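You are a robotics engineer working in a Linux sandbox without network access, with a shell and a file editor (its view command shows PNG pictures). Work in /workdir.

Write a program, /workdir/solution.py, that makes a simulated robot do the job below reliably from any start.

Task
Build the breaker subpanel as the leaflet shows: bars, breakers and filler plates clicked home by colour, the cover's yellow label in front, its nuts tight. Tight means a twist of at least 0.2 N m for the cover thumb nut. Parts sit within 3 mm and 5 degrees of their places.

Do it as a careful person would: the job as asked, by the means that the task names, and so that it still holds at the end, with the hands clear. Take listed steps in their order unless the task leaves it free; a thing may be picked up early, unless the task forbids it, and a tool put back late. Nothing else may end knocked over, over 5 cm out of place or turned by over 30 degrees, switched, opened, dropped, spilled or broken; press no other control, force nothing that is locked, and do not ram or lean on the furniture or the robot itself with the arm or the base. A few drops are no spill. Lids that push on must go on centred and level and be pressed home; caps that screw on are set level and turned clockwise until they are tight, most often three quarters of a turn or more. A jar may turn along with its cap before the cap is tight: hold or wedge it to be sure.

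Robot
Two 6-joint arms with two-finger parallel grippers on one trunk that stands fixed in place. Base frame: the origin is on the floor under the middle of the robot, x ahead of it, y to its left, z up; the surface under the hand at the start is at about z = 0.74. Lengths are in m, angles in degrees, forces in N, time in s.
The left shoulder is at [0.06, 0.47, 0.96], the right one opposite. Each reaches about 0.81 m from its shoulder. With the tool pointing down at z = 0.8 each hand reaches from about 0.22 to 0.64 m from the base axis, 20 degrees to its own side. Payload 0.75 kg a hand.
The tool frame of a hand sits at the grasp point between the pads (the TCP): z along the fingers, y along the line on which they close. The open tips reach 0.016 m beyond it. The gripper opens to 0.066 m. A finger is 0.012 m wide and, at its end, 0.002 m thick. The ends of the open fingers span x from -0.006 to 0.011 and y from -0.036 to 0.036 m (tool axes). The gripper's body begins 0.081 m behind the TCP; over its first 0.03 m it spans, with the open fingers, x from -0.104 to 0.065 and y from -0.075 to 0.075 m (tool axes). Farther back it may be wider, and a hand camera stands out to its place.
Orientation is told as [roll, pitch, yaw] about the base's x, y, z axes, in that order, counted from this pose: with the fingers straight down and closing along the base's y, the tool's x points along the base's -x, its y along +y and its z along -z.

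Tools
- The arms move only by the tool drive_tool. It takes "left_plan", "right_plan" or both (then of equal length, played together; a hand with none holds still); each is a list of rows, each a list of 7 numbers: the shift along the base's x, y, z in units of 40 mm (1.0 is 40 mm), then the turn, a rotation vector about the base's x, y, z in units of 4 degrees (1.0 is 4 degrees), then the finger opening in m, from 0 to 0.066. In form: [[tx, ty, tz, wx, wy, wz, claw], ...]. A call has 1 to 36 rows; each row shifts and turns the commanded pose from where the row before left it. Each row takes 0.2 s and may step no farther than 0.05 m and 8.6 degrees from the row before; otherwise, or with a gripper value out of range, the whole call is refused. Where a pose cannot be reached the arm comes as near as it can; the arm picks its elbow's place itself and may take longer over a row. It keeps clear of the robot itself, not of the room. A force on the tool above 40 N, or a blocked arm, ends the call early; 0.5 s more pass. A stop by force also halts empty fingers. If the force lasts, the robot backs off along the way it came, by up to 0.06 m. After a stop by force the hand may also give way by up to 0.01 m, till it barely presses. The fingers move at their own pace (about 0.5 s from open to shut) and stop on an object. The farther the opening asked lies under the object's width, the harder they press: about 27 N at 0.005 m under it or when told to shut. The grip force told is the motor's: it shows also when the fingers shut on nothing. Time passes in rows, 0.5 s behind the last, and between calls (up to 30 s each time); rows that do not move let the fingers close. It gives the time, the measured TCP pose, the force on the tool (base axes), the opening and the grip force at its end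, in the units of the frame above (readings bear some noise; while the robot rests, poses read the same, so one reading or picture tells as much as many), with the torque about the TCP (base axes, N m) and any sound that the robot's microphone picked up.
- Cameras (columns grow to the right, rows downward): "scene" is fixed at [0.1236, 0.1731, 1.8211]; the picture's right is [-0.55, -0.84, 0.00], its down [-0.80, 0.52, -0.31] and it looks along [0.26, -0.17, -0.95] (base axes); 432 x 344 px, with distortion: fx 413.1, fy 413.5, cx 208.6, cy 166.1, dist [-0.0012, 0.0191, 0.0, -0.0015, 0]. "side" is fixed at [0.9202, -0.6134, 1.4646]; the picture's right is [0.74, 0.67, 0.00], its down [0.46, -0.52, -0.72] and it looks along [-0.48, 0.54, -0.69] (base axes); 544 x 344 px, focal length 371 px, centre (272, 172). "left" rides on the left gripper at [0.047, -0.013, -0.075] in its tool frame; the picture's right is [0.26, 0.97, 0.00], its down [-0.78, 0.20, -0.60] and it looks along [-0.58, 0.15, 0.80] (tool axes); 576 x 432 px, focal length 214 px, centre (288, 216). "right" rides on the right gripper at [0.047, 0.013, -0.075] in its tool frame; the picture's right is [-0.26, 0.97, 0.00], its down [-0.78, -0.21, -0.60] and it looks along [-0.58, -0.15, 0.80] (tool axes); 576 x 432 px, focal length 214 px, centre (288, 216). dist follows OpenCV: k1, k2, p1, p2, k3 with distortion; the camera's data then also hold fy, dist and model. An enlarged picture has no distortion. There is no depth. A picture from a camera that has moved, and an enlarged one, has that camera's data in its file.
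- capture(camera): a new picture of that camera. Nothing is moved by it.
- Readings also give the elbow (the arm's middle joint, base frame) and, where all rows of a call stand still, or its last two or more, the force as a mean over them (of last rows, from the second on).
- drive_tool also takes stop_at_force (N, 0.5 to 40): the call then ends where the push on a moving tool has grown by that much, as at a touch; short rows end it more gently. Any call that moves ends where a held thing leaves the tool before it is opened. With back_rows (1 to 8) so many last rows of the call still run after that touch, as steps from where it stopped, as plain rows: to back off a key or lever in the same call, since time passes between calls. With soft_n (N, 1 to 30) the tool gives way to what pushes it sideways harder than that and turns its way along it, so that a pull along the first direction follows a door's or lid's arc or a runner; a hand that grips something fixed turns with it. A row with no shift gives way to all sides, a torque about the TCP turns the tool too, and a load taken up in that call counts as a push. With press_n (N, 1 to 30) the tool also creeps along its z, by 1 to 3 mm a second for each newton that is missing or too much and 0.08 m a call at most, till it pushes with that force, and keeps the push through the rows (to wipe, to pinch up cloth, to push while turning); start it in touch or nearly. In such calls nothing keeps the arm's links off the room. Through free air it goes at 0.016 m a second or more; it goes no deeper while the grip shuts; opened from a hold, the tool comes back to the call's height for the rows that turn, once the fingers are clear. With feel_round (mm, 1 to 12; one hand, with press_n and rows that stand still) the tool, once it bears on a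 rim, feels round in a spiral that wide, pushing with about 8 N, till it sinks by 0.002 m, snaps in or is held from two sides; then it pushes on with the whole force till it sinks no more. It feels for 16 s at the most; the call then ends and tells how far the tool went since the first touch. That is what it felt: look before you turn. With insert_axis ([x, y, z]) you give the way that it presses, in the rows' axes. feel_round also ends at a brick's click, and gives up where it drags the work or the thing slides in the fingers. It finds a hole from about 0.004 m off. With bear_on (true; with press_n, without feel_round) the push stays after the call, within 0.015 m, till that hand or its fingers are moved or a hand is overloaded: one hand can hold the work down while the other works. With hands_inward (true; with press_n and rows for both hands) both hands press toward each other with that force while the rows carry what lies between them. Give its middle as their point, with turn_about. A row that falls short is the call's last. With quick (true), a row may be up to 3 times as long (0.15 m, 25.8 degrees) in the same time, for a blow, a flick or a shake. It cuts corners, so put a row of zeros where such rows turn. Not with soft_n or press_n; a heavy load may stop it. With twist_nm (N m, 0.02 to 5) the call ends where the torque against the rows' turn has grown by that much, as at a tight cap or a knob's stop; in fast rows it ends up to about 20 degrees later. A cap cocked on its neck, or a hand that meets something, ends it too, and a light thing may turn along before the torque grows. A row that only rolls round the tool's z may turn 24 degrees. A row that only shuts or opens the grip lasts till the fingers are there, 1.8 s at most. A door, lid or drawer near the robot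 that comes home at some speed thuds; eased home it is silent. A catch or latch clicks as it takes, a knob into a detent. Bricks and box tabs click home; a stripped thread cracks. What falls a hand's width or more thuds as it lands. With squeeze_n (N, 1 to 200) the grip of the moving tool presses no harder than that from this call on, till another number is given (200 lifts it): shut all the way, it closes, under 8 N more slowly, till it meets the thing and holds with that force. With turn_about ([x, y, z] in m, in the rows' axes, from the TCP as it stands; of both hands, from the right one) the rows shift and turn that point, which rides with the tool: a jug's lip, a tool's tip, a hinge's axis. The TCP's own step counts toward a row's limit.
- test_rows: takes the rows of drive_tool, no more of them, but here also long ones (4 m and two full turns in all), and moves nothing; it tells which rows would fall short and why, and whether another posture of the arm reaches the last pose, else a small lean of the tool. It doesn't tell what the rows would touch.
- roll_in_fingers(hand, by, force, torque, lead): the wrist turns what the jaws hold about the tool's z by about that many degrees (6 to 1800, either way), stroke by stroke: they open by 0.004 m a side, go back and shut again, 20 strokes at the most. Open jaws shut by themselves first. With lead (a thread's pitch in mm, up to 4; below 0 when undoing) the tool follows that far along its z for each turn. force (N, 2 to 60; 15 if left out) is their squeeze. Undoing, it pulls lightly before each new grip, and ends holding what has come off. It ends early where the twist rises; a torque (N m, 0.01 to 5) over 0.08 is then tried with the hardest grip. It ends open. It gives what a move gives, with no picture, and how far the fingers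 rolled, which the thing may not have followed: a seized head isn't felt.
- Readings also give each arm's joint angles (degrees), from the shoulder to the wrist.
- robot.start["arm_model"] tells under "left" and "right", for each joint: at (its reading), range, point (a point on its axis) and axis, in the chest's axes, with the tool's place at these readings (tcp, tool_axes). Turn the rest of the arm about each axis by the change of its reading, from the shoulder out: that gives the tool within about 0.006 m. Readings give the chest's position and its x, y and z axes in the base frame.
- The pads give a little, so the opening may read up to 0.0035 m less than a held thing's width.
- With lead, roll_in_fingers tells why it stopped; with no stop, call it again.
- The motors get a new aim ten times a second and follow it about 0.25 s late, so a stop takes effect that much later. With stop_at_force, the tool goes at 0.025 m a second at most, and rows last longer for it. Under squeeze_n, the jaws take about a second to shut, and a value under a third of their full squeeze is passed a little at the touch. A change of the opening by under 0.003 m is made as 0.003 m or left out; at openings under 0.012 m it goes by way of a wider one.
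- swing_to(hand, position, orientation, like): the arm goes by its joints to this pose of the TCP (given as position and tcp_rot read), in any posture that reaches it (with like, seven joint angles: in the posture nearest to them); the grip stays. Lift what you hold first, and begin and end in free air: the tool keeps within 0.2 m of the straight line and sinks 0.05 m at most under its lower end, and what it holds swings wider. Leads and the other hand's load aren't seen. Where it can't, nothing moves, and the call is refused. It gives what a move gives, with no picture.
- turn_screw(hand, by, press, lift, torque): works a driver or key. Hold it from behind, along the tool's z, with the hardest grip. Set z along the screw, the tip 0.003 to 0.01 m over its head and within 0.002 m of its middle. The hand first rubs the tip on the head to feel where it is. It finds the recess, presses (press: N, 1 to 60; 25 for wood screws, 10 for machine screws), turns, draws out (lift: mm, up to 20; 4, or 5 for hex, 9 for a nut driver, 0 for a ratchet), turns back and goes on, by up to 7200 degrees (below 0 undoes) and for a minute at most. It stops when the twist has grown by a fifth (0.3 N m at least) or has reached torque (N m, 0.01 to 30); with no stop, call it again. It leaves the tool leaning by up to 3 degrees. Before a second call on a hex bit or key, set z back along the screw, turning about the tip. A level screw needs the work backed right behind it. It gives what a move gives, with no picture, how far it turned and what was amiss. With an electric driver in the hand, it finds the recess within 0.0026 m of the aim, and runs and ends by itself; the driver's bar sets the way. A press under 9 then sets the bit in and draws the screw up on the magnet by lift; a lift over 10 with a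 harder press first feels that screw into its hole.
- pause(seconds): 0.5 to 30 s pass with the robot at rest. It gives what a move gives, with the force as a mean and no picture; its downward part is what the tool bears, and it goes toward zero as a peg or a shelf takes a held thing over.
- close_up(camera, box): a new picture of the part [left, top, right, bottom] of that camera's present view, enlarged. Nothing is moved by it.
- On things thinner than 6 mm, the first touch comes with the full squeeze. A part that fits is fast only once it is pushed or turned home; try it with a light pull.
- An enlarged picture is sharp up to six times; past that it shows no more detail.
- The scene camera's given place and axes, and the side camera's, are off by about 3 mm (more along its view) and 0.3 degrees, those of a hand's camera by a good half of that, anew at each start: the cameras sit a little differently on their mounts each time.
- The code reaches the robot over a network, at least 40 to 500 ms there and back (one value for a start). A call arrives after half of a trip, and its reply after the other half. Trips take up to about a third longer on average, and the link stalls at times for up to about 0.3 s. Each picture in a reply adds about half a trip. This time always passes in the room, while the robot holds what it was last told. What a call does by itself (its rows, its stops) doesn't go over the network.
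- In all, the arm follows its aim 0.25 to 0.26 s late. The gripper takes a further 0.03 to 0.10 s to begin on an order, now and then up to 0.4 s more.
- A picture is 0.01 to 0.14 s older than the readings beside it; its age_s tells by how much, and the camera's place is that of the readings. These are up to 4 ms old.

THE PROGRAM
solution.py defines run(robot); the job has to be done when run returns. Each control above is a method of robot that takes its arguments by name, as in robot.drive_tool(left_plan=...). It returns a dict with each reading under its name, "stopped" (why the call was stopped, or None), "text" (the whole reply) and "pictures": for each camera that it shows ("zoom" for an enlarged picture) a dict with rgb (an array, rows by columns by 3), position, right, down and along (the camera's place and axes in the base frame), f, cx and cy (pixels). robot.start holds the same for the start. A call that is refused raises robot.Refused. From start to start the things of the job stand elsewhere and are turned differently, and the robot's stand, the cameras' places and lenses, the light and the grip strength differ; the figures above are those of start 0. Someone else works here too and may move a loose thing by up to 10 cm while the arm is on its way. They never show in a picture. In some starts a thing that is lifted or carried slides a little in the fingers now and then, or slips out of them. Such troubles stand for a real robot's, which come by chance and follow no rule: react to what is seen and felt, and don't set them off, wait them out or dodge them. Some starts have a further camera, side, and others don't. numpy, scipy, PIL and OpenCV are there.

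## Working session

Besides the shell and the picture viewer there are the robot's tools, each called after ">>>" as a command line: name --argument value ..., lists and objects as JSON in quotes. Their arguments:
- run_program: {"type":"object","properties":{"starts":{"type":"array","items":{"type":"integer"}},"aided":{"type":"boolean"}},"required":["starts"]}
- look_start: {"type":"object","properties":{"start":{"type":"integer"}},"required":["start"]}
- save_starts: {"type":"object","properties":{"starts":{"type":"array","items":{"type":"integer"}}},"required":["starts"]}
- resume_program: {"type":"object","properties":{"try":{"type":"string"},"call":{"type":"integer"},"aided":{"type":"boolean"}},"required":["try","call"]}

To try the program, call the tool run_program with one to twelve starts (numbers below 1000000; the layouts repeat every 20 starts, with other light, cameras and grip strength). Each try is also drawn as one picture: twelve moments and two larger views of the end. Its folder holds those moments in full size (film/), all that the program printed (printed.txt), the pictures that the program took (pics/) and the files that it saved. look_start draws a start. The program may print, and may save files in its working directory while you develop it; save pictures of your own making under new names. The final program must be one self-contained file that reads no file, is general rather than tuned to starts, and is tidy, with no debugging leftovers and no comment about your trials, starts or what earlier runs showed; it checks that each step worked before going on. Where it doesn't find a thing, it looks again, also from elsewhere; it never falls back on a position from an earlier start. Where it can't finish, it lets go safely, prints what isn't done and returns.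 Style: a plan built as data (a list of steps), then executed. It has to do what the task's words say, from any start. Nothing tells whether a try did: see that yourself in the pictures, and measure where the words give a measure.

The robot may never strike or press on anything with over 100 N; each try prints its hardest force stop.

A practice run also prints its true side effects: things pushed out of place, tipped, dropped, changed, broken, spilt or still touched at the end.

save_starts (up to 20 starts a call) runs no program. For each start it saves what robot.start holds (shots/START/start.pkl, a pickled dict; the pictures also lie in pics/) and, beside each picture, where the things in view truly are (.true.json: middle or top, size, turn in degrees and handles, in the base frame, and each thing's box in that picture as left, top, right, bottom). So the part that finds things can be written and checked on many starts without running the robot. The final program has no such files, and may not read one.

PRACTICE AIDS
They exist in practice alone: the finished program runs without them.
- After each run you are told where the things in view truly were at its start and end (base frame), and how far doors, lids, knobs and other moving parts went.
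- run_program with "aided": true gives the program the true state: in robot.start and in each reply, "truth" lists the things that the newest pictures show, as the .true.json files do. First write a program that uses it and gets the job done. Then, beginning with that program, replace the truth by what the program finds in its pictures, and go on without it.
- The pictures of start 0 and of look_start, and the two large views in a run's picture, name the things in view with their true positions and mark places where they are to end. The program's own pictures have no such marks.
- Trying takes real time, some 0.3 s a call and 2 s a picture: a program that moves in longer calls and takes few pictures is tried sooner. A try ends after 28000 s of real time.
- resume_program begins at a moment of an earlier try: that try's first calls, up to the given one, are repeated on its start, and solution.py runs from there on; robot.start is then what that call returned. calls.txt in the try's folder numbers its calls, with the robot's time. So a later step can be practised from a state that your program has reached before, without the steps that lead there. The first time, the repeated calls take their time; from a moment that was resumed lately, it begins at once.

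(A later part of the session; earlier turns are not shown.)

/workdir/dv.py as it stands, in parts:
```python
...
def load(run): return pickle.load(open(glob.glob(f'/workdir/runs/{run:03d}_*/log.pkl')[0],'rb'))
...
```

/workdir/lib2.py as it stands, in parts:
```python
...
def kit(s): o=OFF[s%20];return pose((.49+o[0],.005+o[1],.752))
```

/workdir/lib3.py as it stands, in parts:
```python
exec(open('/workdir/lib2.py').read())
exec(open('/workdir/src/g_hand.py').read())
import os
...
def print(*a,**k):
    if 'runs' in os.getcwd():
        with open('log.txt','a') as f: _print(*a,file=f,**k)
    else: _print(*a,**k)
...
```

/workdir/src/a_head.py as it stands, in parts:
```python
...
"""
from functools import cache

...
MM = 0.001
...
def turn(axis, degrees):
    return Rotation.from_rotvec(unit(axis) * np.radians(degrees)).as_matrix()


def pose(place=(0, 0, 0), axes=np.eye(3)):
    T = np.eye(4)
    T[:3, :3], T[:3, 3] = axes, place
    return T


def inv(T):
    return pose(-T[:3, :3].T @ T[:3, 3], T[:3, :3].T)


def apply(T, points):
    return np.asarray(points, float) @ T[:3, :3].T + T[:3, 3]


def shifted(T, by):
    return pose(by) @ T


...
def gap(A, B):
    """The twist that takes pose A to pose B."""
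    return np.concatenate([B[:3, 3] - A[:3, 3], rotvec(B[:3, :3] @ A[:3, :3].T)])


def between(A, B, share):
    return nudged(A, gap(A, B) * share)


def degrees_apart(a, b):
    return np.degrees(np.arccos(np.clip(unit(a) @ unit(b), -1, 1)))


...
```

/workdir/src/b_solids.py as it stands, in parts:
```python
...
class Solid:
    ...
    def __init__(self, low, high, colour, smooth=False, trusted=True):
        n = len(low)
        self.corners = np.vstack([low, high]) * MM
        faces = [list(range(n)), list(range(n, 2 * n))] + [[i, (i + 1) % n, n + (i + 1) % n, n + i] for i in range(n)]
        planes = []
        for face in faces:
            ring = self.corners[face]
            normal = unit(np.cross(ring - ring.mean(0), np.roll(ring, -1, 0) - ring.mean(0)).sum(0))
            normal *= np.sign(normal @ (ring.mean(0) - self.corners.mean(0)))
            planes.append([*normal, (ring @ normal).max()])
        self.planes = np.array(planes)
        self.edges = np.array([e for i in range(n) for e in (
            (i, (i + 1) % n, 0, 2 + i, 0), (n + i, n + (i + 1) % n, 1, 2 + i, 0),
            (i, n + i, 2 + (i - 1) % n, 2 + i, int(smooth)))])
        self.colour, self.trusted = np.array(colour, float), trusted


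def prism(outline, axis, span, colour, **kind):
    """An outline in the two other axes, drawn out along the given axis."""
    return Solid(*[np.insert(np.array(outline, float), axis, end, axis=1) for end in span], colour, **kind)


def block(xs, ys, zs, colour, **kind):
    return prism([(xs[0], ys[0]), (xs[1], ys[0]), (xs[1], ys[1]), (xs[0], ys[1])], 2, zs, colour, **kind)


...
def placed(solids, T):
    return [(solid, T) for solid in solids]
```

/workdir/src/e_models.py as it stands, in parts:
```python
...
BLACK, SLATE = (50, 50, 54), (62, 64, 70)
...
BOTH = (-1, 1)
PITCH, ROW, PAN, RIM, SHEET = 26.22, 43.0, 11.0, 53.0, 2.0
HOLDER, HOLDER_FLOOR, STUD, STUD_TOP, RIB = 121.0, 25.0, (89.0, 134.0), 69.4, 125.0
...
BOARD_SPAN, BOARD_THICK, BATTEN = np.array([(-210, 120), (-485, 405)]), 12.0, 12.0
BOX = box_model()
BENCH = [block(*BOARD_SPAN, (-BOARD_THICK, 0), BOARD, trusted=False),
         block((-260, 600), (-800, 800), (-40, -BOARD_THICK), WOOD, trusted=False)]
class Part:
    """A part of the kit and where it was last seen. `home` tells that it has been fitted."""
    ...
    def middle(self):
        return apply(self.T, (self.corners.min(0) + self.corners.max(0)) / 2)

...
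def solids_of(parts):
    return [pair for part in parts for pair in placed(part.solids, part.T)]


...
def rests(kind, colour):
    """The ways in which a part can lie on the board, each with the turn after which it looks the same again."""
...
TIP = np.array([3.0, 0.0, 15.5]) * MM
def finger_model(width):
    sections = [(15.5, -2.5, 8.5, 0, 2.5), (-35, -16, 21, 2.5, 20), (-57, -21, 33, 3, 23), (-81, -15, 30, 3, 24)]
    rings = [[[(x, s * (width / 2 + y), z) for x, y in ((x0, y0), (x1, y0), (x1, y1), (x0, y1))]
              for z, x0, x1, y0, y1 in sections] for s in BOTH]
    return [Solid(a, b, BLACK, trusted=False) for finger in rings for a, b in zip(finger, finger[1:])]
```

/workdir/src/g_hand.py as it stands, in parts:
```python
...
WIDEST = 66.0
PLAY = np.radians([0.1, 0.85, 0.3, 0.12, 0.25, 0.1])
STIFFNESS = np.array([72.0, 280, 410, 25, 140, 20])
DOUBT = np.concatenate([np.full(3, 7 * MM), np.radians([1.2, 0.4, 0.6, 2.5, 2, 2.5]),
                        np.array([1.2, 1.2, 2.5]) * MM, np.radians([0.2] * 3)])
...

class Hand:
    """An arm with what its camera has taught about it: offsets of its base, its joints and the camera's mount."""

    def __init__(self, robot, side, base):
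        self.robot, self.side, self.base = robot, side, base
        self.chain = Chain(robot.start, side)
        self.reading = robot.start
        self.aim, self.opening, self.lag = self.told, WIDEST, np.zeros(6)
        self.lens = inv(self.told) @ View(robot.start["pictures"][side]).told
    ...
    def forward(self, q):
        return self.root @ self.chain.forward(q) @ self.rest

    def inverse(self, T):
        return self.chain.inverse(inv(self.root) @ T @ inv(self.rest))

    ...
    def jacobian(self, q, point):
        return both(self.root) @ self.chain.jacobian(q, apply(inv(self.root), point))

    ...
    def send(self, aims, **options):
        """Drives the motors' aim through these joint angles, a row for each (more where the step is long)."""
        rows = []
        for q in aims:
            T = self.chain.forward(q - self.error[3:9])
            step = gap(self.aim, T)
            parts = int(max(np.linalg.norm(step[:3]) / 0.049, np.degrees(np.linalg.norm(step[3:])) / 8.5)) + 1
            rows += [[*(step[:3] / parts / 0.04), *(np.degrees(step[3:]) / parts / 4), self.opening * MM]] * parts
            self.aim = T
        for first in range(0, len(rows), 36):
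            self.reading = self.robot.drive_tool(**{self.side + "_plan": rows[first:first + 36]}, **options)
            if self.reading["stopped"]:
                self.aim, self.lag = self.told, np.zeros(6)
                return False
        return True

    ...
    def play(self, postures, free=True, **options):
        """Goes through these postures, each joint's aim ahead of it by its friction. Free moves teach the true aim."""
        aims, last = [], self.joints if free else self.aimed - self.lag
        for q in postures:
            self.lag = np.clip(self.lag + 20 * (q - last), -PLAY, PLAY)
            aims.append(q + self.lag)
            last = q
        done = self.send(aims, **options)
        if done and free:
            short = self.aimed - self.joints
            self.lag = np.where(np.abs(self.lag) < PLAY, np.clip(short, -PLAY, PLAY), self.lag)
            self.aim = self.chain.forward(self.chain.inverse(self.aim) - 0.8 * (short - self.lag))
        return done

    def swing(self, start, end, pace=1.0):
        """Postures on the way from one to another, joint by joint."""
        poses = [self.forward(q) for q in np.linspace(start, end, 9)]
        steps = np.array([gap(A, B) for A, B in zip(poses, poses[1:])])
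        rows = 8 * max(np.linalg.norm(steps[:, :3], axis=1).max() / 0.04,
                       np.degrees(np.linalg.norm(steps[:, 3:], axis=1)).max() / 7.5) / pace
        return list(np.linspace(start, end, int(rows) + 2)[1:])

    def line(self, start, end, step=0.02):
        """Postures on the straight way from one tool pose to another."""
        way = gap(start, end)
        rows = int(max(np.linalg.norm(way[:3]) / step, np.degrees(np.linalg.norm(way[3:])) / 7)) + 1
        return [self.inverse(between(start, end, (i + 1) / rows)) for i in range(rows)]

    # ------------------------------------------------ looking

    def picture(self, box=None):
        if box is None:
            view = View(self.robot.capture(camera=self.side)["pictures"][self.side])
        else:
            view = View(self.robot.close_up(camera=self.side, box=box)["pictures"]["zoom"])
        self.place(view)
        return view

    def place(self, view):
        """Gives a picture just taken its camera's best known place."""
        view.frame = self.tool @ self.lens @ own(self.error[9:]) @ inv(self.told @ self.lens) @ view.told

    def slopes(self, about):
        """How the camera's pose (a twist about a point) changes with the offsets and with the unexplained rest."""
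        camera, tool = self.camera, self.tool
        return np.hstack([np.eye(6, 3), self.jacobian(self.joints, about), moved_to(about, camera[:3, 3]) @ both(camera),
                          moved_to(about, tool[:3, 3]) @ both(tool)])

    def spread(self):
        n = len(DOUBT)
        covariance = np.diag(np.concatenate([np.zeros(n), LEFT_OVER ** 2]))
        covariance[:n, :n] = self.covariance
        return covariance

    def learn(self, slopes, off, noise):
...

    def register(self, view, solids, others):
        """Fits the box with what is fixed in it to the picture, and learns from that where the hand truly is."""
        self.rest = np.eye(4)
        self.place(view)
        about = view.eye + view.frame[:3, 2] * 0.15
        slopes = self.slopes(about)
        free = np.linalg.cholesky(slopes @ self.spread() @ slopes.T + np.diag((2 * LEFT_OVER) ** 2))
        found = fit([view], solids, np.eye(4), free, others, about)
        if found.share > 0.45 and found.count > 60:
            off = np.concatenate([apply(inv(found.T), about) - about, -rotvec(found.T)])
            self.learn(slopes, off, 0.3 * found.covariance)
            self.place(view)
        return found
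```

View /workdir/v/m3.png

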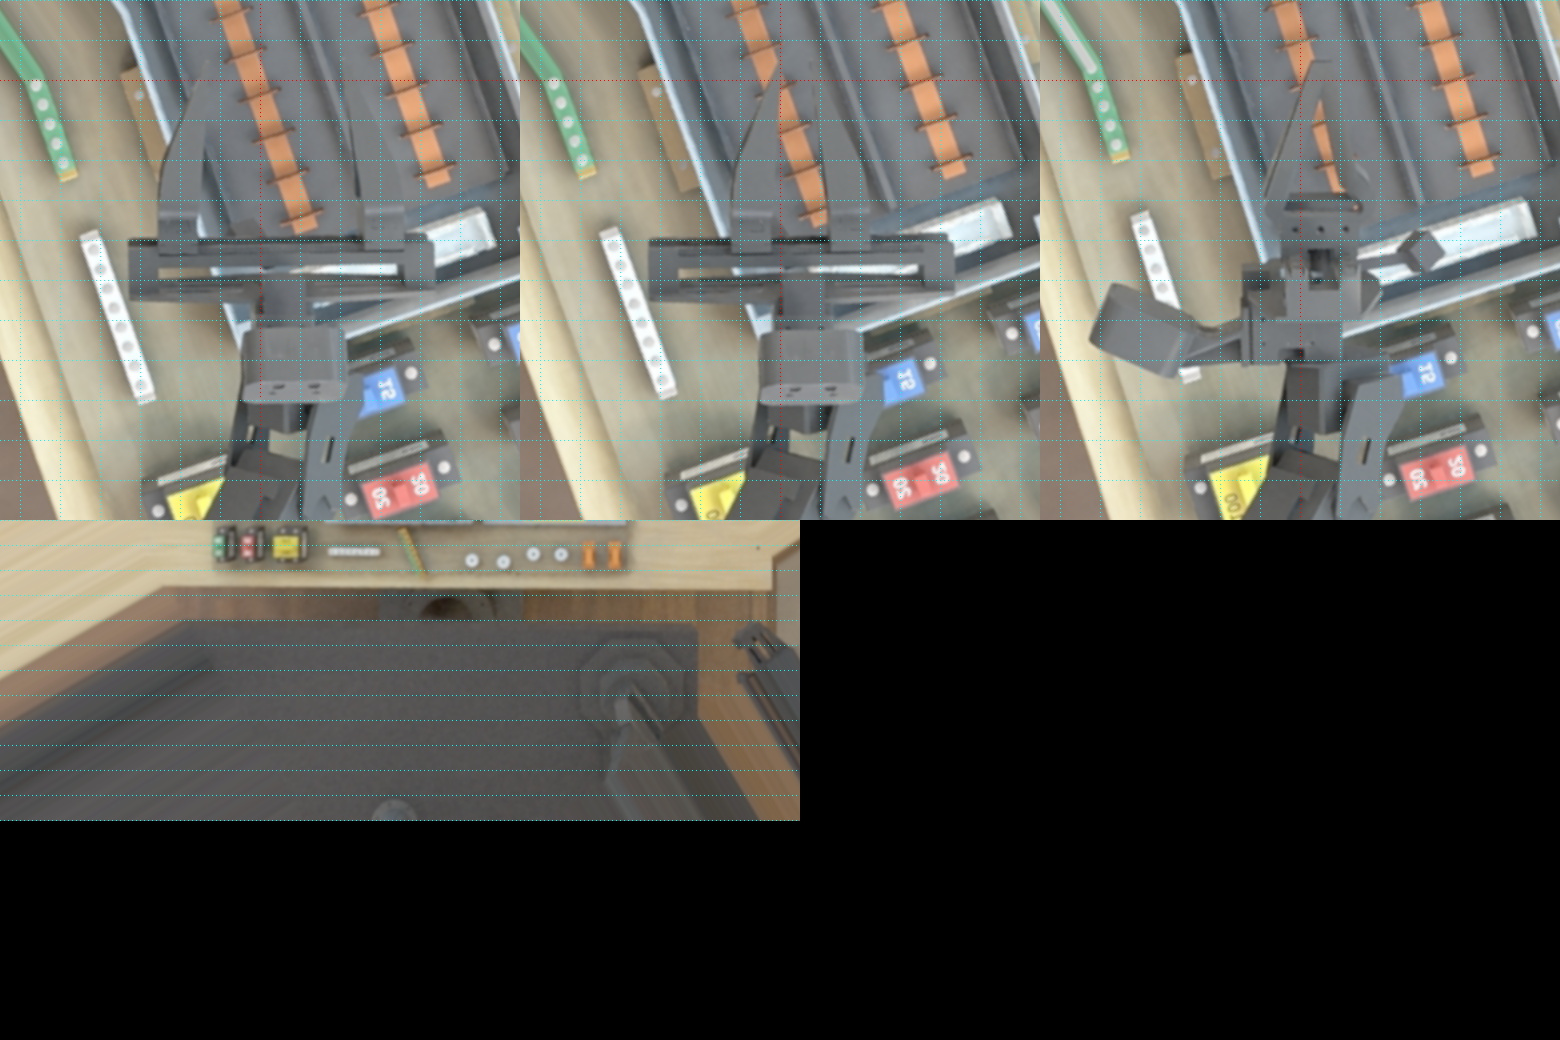

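```bash
cd /workdir && python3 - <<'EOF'
s=open('src/g_hand.py').read()
s=s.replace("np.full(3, 7 * MM)","np.array([8, 8, 5]) * MM")
s=s.replace("0.8 * (short - self.lag))","np.clip(0.8 * (short - self.lag), -0.02, 0.02))")
a=s.index('    def swing(self');b=s.index('    # ------------------------------------------------ looking')
s=s[:a]+'''    def swing(self, start, end, pace=1.0):
        """Postures on the way from one to another, joint by joint."""
        poses = [self.forward(q) for q in np.linspace(start, end, 9)]
        steps = np.array([gap(A, B) for A, B in zip(poses, poses[1:])])
        rows = 8 * max(np.linalg.norm(steps[:, :3], axis=1).max() / 0.04,
                       np.degrees(np.linalg.norm(steps[:, 3:], axis=1)).max() / 7.5) / pace
        return np.linspace(start, end, int(rows) + 2)

    def travel(self, T, relief, load=np.zeros((0, 3)), pace=1.0):
        """Swings to a tool pose, in an arch if need be. `load` has the corners of what is held, in the tool's frame."""
        points = np.vstack([*gripper_points(WIDEST), load])
        path = self.swing(self.joints, self.inverse(T), pace)
        rooms = [relief.room(apply(self.forward(q), points), 2) for q in path[[0, -1]]]
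        for degrees in range(0, 45, 3):
            arch = path - np.outer(np.sqrt(np.abs(np.sin(np.linspace(0, np.pi, len(path))))), np.radians([0, degrees, 0, 0, 0, 0]))
            if min(relief.room(apply(self.forward(q), points), 2) for q in arch) >= min(0.012, min(rooms) - 2 * MM):
                break
        return self.play(eased(arch))

    def glide(self, *poses, step=0.02, free=True, **options):
        """Goes straight through these tool poses. Moves in touch with something are not `free`."""
        start = self.tool if free else self.forward(self.aimed - self.lag)
        path = [self.inverse(start)]
        for end in poses:
            way = gap(start, end)
            rows = int(max(np.linalg.norm(way[:3]) / step, np.degrees(np.linalg.norm(way[3:])) / 7)) + 1
            path += [self.inverse(between(start, end, (i + 1) / rows)) for i in range(rows)]
            start = end
        return self.play(eased(path), free, **options)

    def land(self, T, slack):
        """Comes down on a tool pose, anew if the tips miss it: joints with friction can't make tiny corrections."""
        for allowance in (1, 1, 1.5, 2):
            if not self.glide(T):
                return False
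            note("land", (apply(self.tool, TIP) - apply(T, TIP)) / MM)  #dev
            if np.linalg.norm(apply(self.tool, TIP) - apply(T, TIP)) < slack * allowance:
                return True
            self.glide(shifted(T, Z * 0.02))
        return False

    def grip(self, opening, **options):
        self.opening = opening
        self.send([self.aimed] * 3, **options)

    def ease(self):
        """Takes the push off whatever the tool bears on."""
        self.lag = np.zeros(6)
        self.send([self.joints] * 2)

    def press(self, point, forces, sideways=np.zeros(3)):
        """Pushes down at a point with one force after another, not letting it drift, till something snaps."""
        rest, trim = self.joints, np.zeros(6)
        slopes = self.jacobian(rest, point)
        for force in forces:
            aim = rest + trim + slopes[:3].T @ (sideways - force * Z) / STIFFNESS + PLAY * [0, 1, 0, 0, 0, 0]
            free = self.send([(self.aimed + aim) / 2, aim])
            drift = slopes @ (self.joints - rest)
            note("press", force, drift[:3] / MM, np.degrees(drift[3:]), "F", np.array(self.reading[self.side + "_contact_force"]), self.sounds, self.reading["stopped"] or "")  #dev
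            if "snap" in self.sounds or not free:
                break
            trim -= 0.8 * np.linalg.solve(slopes, drift * [1, 1, 0, 1, 1, 1])
        return "snap" in self.sounds

'''+s[b:]
s=s.replace('''            if self.reading["stopped"]:
''','''            self.sounds += str(self.reading.get("heard") or "")
            if self.reading.get("heard") or self.reading["stopped"]: note("   heard/stopped", self.side, self.reading.get("heard"), self.reading["stopped"])  #dev
            if self.reading["stopped"]:
''')
s=s.replace('''class Hand:''','''def eased(path):
    """The postures of a path after its first, slowing down into the last."""
    return [*path[1:-1], *[path[-2] + (path[-1] - path[-2]) * share for share in (0.6, 0.9, 1)]]


class Hand:''')
s=s.replace("def register(self, view, solids, others):","def register(self, view, solids, others):")
open('src/g_hand.py','w').write(s)
s=open('src/b_solids.py').read()
s=s.replace('''        self.colour, self.trusted = np.array(colour, float), trusted
''','''        self.colour, self.trusted = np.array(colour, float), trusted

    def moved(self, T):
        twin = copy(self)
        normals = self.planes[:, :3] @ T[:3, :3].T
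        twin.corners = apply(T, self.corners)
        twin.planes = np.column_stack([normals, self.planes[:, 3] + normals @ T[:3, 3]])
        return twin
''')
open('src/b_solids.py','w').write(s)
s=open('src/a_head.py').read().replace('from functools import cache','from copy import copy\nfrom functools import cache');open('src/a_head.py','w').write(s)
EOF
cat > src/h_plan.py <<'EOF'


# ---------------------------------------------------------------- grasps, and routes from one grasp to the next

REACH, CARRY = 0.59, 0.092
LEANS = (-50, -40, -25, -10, 0, 10, 20, 30, 35, 40, 45, 50, 55)


@cache
def gripper_points(opening):
    """Points on the gripper in the tool's frame: on the fingers' ends, and on the rest."""
    def shell(corners, steps):
        low, high = corners.reshape(2, 4, 3)
        rings = low + np.linspace(0, 1, steps[0])[:, None, None] * (high - low)
        shares = np.linspace(0, 1, steps[1], endpoint=False)[:, None, None, None]
        return (rings + shares * (np.roll(rings, -1, 1) - rings)).reshape(-1, 3)
    fingers = np.vstack([shell(solid.corners, (11, 4) if k % 3 == 0 else (3, 4)) for k, solid in enumerate(finger_model(opening))])
    body = [block((-28, 32), (-76, 76), (-111, -81), BLACK), block((32, 66), (-28, 28), (-97, -70), BLACK),
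            block((-105, -28), (-27, 27), (-150, -100), BLACK), block((-30, 45), (-35, 35), (-215, -111), BLACK)]
    ends = fingers[:, 2] > -0.02
    return fingers[ends], np.vstack([fingers[~ends], *[shell(solid.corners, (2, 7)) for solid in body]])


class Relief:
    """The height of everything on the bench, millimetre by millimetre, widened by three margins."""
    CORNER, SHAPE, MARGINS = np.array([-0.6, -0.8]), (1000, 1600), (2, 4, 8)

    def __init__(self, parts, base):
        heights = np.full(self.SHAPE, -BOARD_THICK * MM, np.float32)
        stand = block((-300, 205), (-620, 620), (0, 835), BLACK)
        leaflet = block((190, 400), (-400, 400), (0, 260), BLACK)
        pairs = placed([*BOX, *BENCH, leaflet], np.eye(4)) + solids_of(parts) + [(stand, base)]
        for corners in sorted((apply(T, solid.corners) for solid, T in pairs), key=lambda c: c[:, 2].max()):
            cv2.fillConvexPoly(heights, cv2.convexHull(self.cells(corners)[:, ::-1].copy()), float(corners[:, 2].max()))
        self.heights = heights
        self.widened = [cv2.dilate(heights, cv2.getStructuringElement(cv2.MORPH_ELLIPSE, (2 * m + 1,) * 2)) for m in self.MARGINS]

    def cells(self, points):
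        return np.rint((points[:, :2] - self.CORNER) / MM).astype(np.int32)

    def under(self, points, heights):
        return heights[tuple(np.clip(self.cells(points), 0, np.array(self.SHAPE) - 1).T)]

    def room(self, points, margin):
        return (points[:, 2] - self.under(points, self.widened[margin])).min()

    def crowding(self, T, opening):
        """The cost of having the gripper here: none with room to spare, infinite if it would touch something."""
        ends, rest = [apply(T, points) for points in gripper_points(opening)]
        if self.room(ends, 0) < 0.5 * MM or self.room(rest, 1) < 4 * MM:
            return np.inf
        return 1.5 * (self.room(ends, 1) < 0.5 * MM) + 1.5 * (self.room(rest, 2) < 8 * MM)


class Grasp:
    """A tool pose in a part's frame: the tips lie `depth` past a point, closing along one axis and leaning about it."""

    def __init__(self, point, closing, down, lean, depth, width, cost=0.0):
        axes = np.stack([np.cross(closing, down), closing, down], 1) @ turn(Y, -lean)
        self.T = pose(np.array(point) * MM, axes) @ pose(Z * depth * MM - TIP)
        self.width, self.opening, self.cost = width, min(width + 13, WIDEST), cost


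@cache
def grasps(kind):
    def family(point, closing, down, depth, width, cost=0.0, leans=LEANS):
        return [Grasp(point, closing, down, lean, depth, width, cost) for lean in leans]

    def both_ways(point, closing, *rest, **more):
        return family(point, closing, *rest, **more) + family(point, -closing, *rest, **more)

    erecting = (-70, -60, -50, -45, -40, -30, 30, 40, 45, 50, 60, 70)
    if kind == "breaker":
        across = [g for s in BOTH for g in family((0, 0, 66), turn(Z, 34 * s) @ Y, -Z, 4, 14.3, 5, LEANS[7:])]
        return (family((0, 0, 66), Y, -Z, 4, 12) + across + family((0, 0, 52.5), X, -Z, 4, 43.4, 1, erecting + (0, 15))
                + [g for s in BOTH for g in both_ways((13 * s, 3, 29), Z, -Y, 5, 57.6, 4, leans=(0, 25))])
    if kind == "main":
        return (family((0, 0, 66), Y, -Z, 4, 38.1) + family((0, 0, 52.5), X, -Z, 4, 43.4, 1, erecting + (0, 15))
                + [g for s in BOTH for g in both_ways((13 * s, 15, 29), Z, -Y, 5, 57.6, 4, leans=(0, 25))])
    if kind == "bar":
        askew = turn(X, 20)
        return (family((0, 0, 11.5), Y, -Z, 1, 12.3) + both_ways((0, 0, 8), Z, -Y, 1, 16.3, leans=(0, 20, 35))
                + both_ways((0, 0.8, 8), askew @ Z, askew @ -Y, 0, 17.3, leans=(-10, 0, 10)))
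    if kind == "nut":
        return family((0, 0, 10), Y, -Z, 4, 25.6, leans=LEANS[4:])
    if kind == "filler":
        return family((0, 0, 25), Y, -Z, 4, 11.8) + family((0, 0, 25), X, -Z, 4, 31.4, 1)
    return [g for s in BOTH for g in both_ways((0, s * RIB, 12), Y, -Z, 5, 11.7)]


def symmetries(kind):
    return [pose(axes=turn(Z, angle)) for angle in range(0, 360, rests(kind, "blue" if kind != "main" else "yellow")[0][1])]


def strain(hand, T, reach=REACH):
    """How awkward a tool pose is for the arm: infinite if it can't take it."""
    stretch = hand.stretch(T)
    if stretch > reach or T[2, 2] > -0.3:
        return np.inf
    q, limits = hand.inverse(T), hand.chain.limits
    if (q < limits[:, 0] + 0.1).any() or (q > limits[:, 1] - 0.1).any() or q[4] < 0.3:
        return np.inf
    return (max(stretch - 0.55, 0) / 0.02) ** 2 + (np.arccos(-T[2, 2]) / 0.5) ** 2 + (q[3] / 1.6) ** 2 + (q[5] / 2.5) ** 2


def lifted(part, T):
    """How far a part at this pose must rise to pass over everything."""
    return Z * max(CARRY - apply(T, part.corners)[:, 2].min(), 0.04)


class Stop:
    """A pose that a part passes on its route. It may be let go at a `tilt` from which it falls into that pose."""

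    def __init__(self, part, T, relief, tilt=np.eye(4), cost=0.0):
        self.part, self.T, self.relief, self.tilt, self.cost = part, T, relief, tilt, cost
        self.rise, self.known = lifted(part, T), {}

    def best(self, hand, grasp, putting):
        """The cost of holding the part here with this grasp, and the best of its equal poses for that."""
        key = hand, grasp, putting and self.tilt[2, 2] < 1
        if key not in self.known:
            self.known[key] = np.inf, None
            for S in symmetries(self.part.kind):
                T = self.T @ S @ self.tilt if putting else self.T @ S
                tool = T @ grasp.T
                cost = strain(hand, tool)
                if cost < self.known[key][0] and strain(hand, shifted(tool, self.rise), REACH + 0.011) < np.inf:
                    cost += self.relief.crowding(tool, grasp.opening) + self.cost
                    if cost < self.known[key][0]:
                        self.known[key] = cost, T
        return self.known[key]


class Hop:
    """One hand takes the part at one pose and puts it at another. `then` is the pose that it ends in."""

    def __init__(self, hand, grasp, start, end=None, then=None, last=False):
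        self.hand, self.grasp, self.start, self.end, self.then, self.last = hand, grasp, start, end, then, last


def free_stops(part, relief):
    """Poses on free stretches of the board, between the arms and near the part, for setting it down on the way."""
    ways = [(rest, period, np.eye(4)) for rest, period in rests(part.kind, part.colour)[:1 if part.upright else 2]]
    if part.kind == "bar" and not part.upright:
        ways[0] = *ways[0][:2], pose(Z * 5 * MM, turn(X, 18))
    spots = []
    for x in (-0.185, -0.16, -0.12, -0.06, 0.0):
        for y in np.arange(-0.44, 0.37, 0.04):
            stops = []
            for rest, period, tilt in ways:
                corners = apply(rest, part.corners)
                low, high = corners.min(0), corners.max(0)
                foot = np.stack(np.meshgrid(*np.linspace(low, high, 9).T[:2], 0), -1).reshape(-1, 3) - (low + high) / 2
                for yaw in range(0, period, 30):
                    spot = pose((x, y, 0), turn(Z, yaw))
                    points = apply(spot, foot)
                    if relief.under(points, relief.widened[2]).max() < MM and relief.under(points, relief.heights).min() > -MM:
                        T = spot @ shifted(rest, -(low + high) / 2 * [1, 1, 0])
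                        stops.append(Stop(part, T, relief, tilt, 3 * np.linalg.norm(spot[:2, 3] - part.middle[:2])))
            if stops:
                spots.append((np.array([x, y]), stops))
    chosen = []
    for centre, count in (((-0.17, 0.0), 8), (part.middle[:2], 14)):
        for place, stops in sorted(spots, key=lambda spot: np.linalg.norm(spot[0] - centre)):
            if len(chosen) < count and all(np.linalg.norm(place - other) > 0.035 for other, _ in chosen):
                chosen.append((place, stops))
    return [stop for _, stops in chosen for stop in stops]


HOP_COST = 9.0


def route(part, goal, hands, relief, most):
    """The cost of the cheapest route of at most so many hops to the goal, and its first hop."""
    end, options = Stop(part, goal, relief), [(hand, grasp) for hand in hands for grasp in grasps(part.kind)]
    reached, stops, best = [(0.0, Stop(part, part.T, relief), None)], None, (np.inf, None)
    for hops in range(1, most + 1):
        holding = []
        for hand, grasp in options:
            cost, T, first = min(((sum_ + stop.best(hand, grasp, False)[0], stop.best(hand, grasp, False)[1], first)
                                  for sum_, stop, first in reached), key=lambda way: way[0], default=(np.inf, None, None))
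            if cost < np.inf:
                holding.append((cost + HOP_COST + grasp.cost, hand, grasp, T, first))
        for cost, hand, grasp, start, first in holding:
            more, T = end.best(hand, grasp, True)
            if cost + 2 * more < best[0]:
                best = cost + 2 * more, first or Hop(hand, grasp, start, T, T, last=True)
        if hops == most or not holding or best[0] < min(way[0] for way in holding) + HOP_COST + 8:
            break
        stops, reached = stops or free_stops(part, relief), []
        for stop in stops:
            cost, hand, grasp, start, first = min(holding, key=lambda way: way[0] + stop.best(way[1], way[2], True)[0])
            more, T = stop.best(hand, grasp, True)
            if more < np.inf:
                reached.append((cost + more, stop, first or Hop(hand, grasp, start, T, T @ inv(stop.tilt))))
    return best
EOF
cat > t20.py <<'EOF'
exec(open('/workdir/lib2.py').read())
for f in('f_survey','g_hand','h_plan'): exec(open(f'/workdir/src/{f}.py').read())
cv2.setNumThreads(1)
def slot(row,k,z=PAN): return pose(np.array([row*ROW,k*PITCH,z])*MM)
PLAN=[('bar','white',pose(np.array([0,HOLDER,HOLDER_FLOOR])*MM)),('bar','green',pose(np.array([0,-HOLDER,HOLDER_FLOOR])*MM)),('main','yellow',slot(1,2.5))]+[('breaker',c,slot(1,1-i)) for i,c in enumerate('red red green blue'.split())]+[('breaker',c,slot(-1,3-i)) for i,c in enumerate('blue red blue green red blue'.split())]+[('cover','steel',pose(Z*RIM*MM))]+[('nut','silver',pose(np.array([i*89,j*134,55])*MM)) for i in(1,-1) for j in(1,-1)]+[('filler','orange',slot(r,-3,50)) for r in(1,-1)]
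class R: pass
def desc(h,T):
    t=T@h.grasp.T;q=np.degrees(h.hand.inverse(t));return '(%4d,%4d) ln%2d s%.3f q%4d%4d%5d'%(*(T[:2,3]*1000),degrees_apart(t[:3,2],-Z),h.hand.stretch(t),*q[3:])
for s in map(int,sys.argv[1:]):
    r=R();r.start=pickle.load(open(f'shots/{s}/start.pkl','rb'));K=kit(s);hands=[Hand(r,h,inv(K)) for h in('left','right')]
    parts=[Part(*p) for p in pickle.load(open(f'v/parts{s}.pkl','rb'))];n=0;T0=time.time()
    for kind,colour,goal in PLAN:
        for k in range(5):
            t0=time.time();C=[p for p in parts if(p.kind,p.colour)==(kind,colour) and not p.home]
            ways=[(*route(p,goal,hands,Relief([o for o in parts if o is not p],inv(K)),1),p) for p in C]
            c,h,p=min(ways,key=lambda w:w[0])
            if c>30:
                p=min(C,key=lambda p:(not p.upright,np.linalg.norm(p.middle-(-.17,0,0))));c2,h2=route(p,goal,hands,Relief([o for o in parts if o is not p],inv(K)),4)
                c,h,p=min(ways+[(c2,h2,p)],key=lambda w:w[0])
            if h is None: print(s,'NO WAY',kind,colour);p.T=goal;p.home=True;break
            n+=1
            if len(sys.argv)==2 or c>33: print(s,'%-14s'%p,'UL'[not p.upright],'%.0f'%c,h.hand.side[0],'w%d'%h.grasp.width,desc(h,h.start),'->',desc(h,h.end),'%.1fs'%(time.time()-t0))
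            p.T=h.then
            if h.last: p.home=True;break
    print(s,'hops',n,'%.0fs'%(time.time()-T0))
EOF
python3 - <<'EOF'
s=open('/workdir/src/h_plan.py').read()
s=s.replace('def symmetries(kind):\n    return [pose(axes=turn(Z, angle)) for angle in range(0, 360, rests(kind, "blue" if kind != "main" else "yellow")[0][1])]','@cache\ndef symmetries(kind):\n    return [pose(axes=turn(Z, angle)) for angle in range(0, 360, {"cover": 360, "nut": 15}.get(kind, 180))]')
open('/workdir/src/h_plan.py','w').write(s)
EOF
python3 t20.py 5
```

```text
5 NO WAY bar white
5 NO WAY bar green
5 yellow main    L 43 l w43 (-178, 202) ln30 s0.377 q -46  42  -62 -> (-160, 239) ln59 s0.311 q 103  52 -155 1.2s
5 yellow main    U 23 l w38 (-160, 239) ln50 s0.543 q  27 104   32 -> (  43,  65) ln50 s0.575 q  52  49  100 0.0s
5 red breaker    U 34 l w12 ( -42, 244) ln 0 s0.522 q   0  66  -31 -> (-160, 159) ln 0 s0.484 q   0  60  -77 1.5s
5 red breaker    U 23 r w14 (-160, 159) ln39 s0.534 q   5  24   -7 -> (  43,  26) ln39 s0.560 q -10  31   15 0.2s
5 red breaker    U 32 l w12 (-153, 304) ln 0 s0.397 q   0  50  -32 -> (-160, 159) ln 0 s0.484 q   0  60  -77 1.5s
5 red breaker    U 22 r w14 (-160, 159) ln34 s0.549 q   3  33   -5 -> (  43,   0) ln34 s0.558 q  -5  36    9 0.1s
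5 green breaker  U 31 l w12 (  69, 244) ln20 s0.554 q  11  54  -34 -> (-160, 159) ln19 s0.465 q -24  55   93 1.3s
5 green breaker  U 19 r w12 (-160, 159) ln34 s0.549 q  -1  33    2 -> (  43, -26) ln34 s0.570 q -30  52   58 0.1s
5 blue breaker   U 27 l w12 ( -42, 184) ln 0 s0.555 q   0  73  -36 -> (-160, 119) ln 0 s0.514 q   0  65   68 1.5s
5 blue breaker   U 17 r w12 (-160, 119) ln29 s0.531 q   0  35    0 -> (  43, -52) ln29 s0.564 q -24  53   52 0.2s
5 blue breaker   U 13 l w12 (  69, 364) ln30 s0.473 q  19  28  -33 -> ( -43,  78) ln29 s0.552 q  28  55  -65 0.1s
5 red breaker    U 16 l w43 ( -42, 364) ln29 s0.509 q  26  77   49 -> ( -43,  52) ln29 s0.564 q -28  55 -116 0.1s
5 blue breaker   U 18 l w43 ( -42, 304) ln39 s0.560 q  30  94   46 -> ( -43,  26) ln39 s0.561 q -41  49 -106 0.1s
5 green breaker  L 23 l w43 (-142, 389) ln45 s0.281 q  79  45 -155 -> ( -43,   0) ln45 s0.568 q -46  48 -104 0.0s
5 red breaker    U 26 l w43 (  69, 304) ln45 s0.553 q -49  68  -75 -> ( -43, -26) ln45 s0.586 q -43  50 -110 0.0s
5 blue breaker   U 24 l w12 (  69, 184) ln29 s0.557 q  23  48  -48 -> (-160,  79) ln29 s0.440 q -10  22   16 1.4s
5 blue breaker   U 11 r w43 (-160,  79) ln14 s0.555 q  -8  58   33 -> ( -43, -52) ln14 s0.546 q  13  62  -59 0.1s
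5 steel cover    U 10 r w11 (  -4,-320) ln 9 s0.443 q   0  39   -3 -> (   0,   0) ln 9 s0.542 q  -6  61   36 0.0s
5 silver nut     U 24 r w25 (-172,-160) ln 0 s0.409 q   0  43   -4 -> (-160, -80) ln 0 s0.474 q   0  52    2 0.8s
5 silver nut     U 15 l w25 (-160, -80) ln39 s0.543 q   4  19   -5 -> (  89, 134) ln39 s0.552 q   6  27   -9 0.2s
5 silver nut     U 13 r w25 (-173,-218) ln30 s0.377 q  39  49 -131 -> (  89,-134) ln29 s0.538 q   2  36   -5 0.2s
5 silver nut     U 16 r w25 (-172,-276) ln34 s0.383 q -35  59  144 -> ( -89, 134) ln34 s0.565 q   5  37   -9 0.1s
5 silver nut     U 9 r w25 (-173,-334) ln 0 s0.323 q   0  33    1 -> ( -89,-134) ln 0 s0.495 q   0  62    6 0.1s
5 orange filler  U 18 r w31 (-175,-392) ln39 s0.350 q -40  60  -30 -> (  43, -78) ln39 s0.564 q  42  61   93 0.1s
5 orange filler  U 11 r w31 (-175,-447) ln 9 s0.306 q -17  35  106 -> ( -43, -78) ln 9 s0.543 q   8  65  -57 0.0s
5 hops 25 12s<string>:104: RuntimeWarning: invalid value encountered in arccos
```

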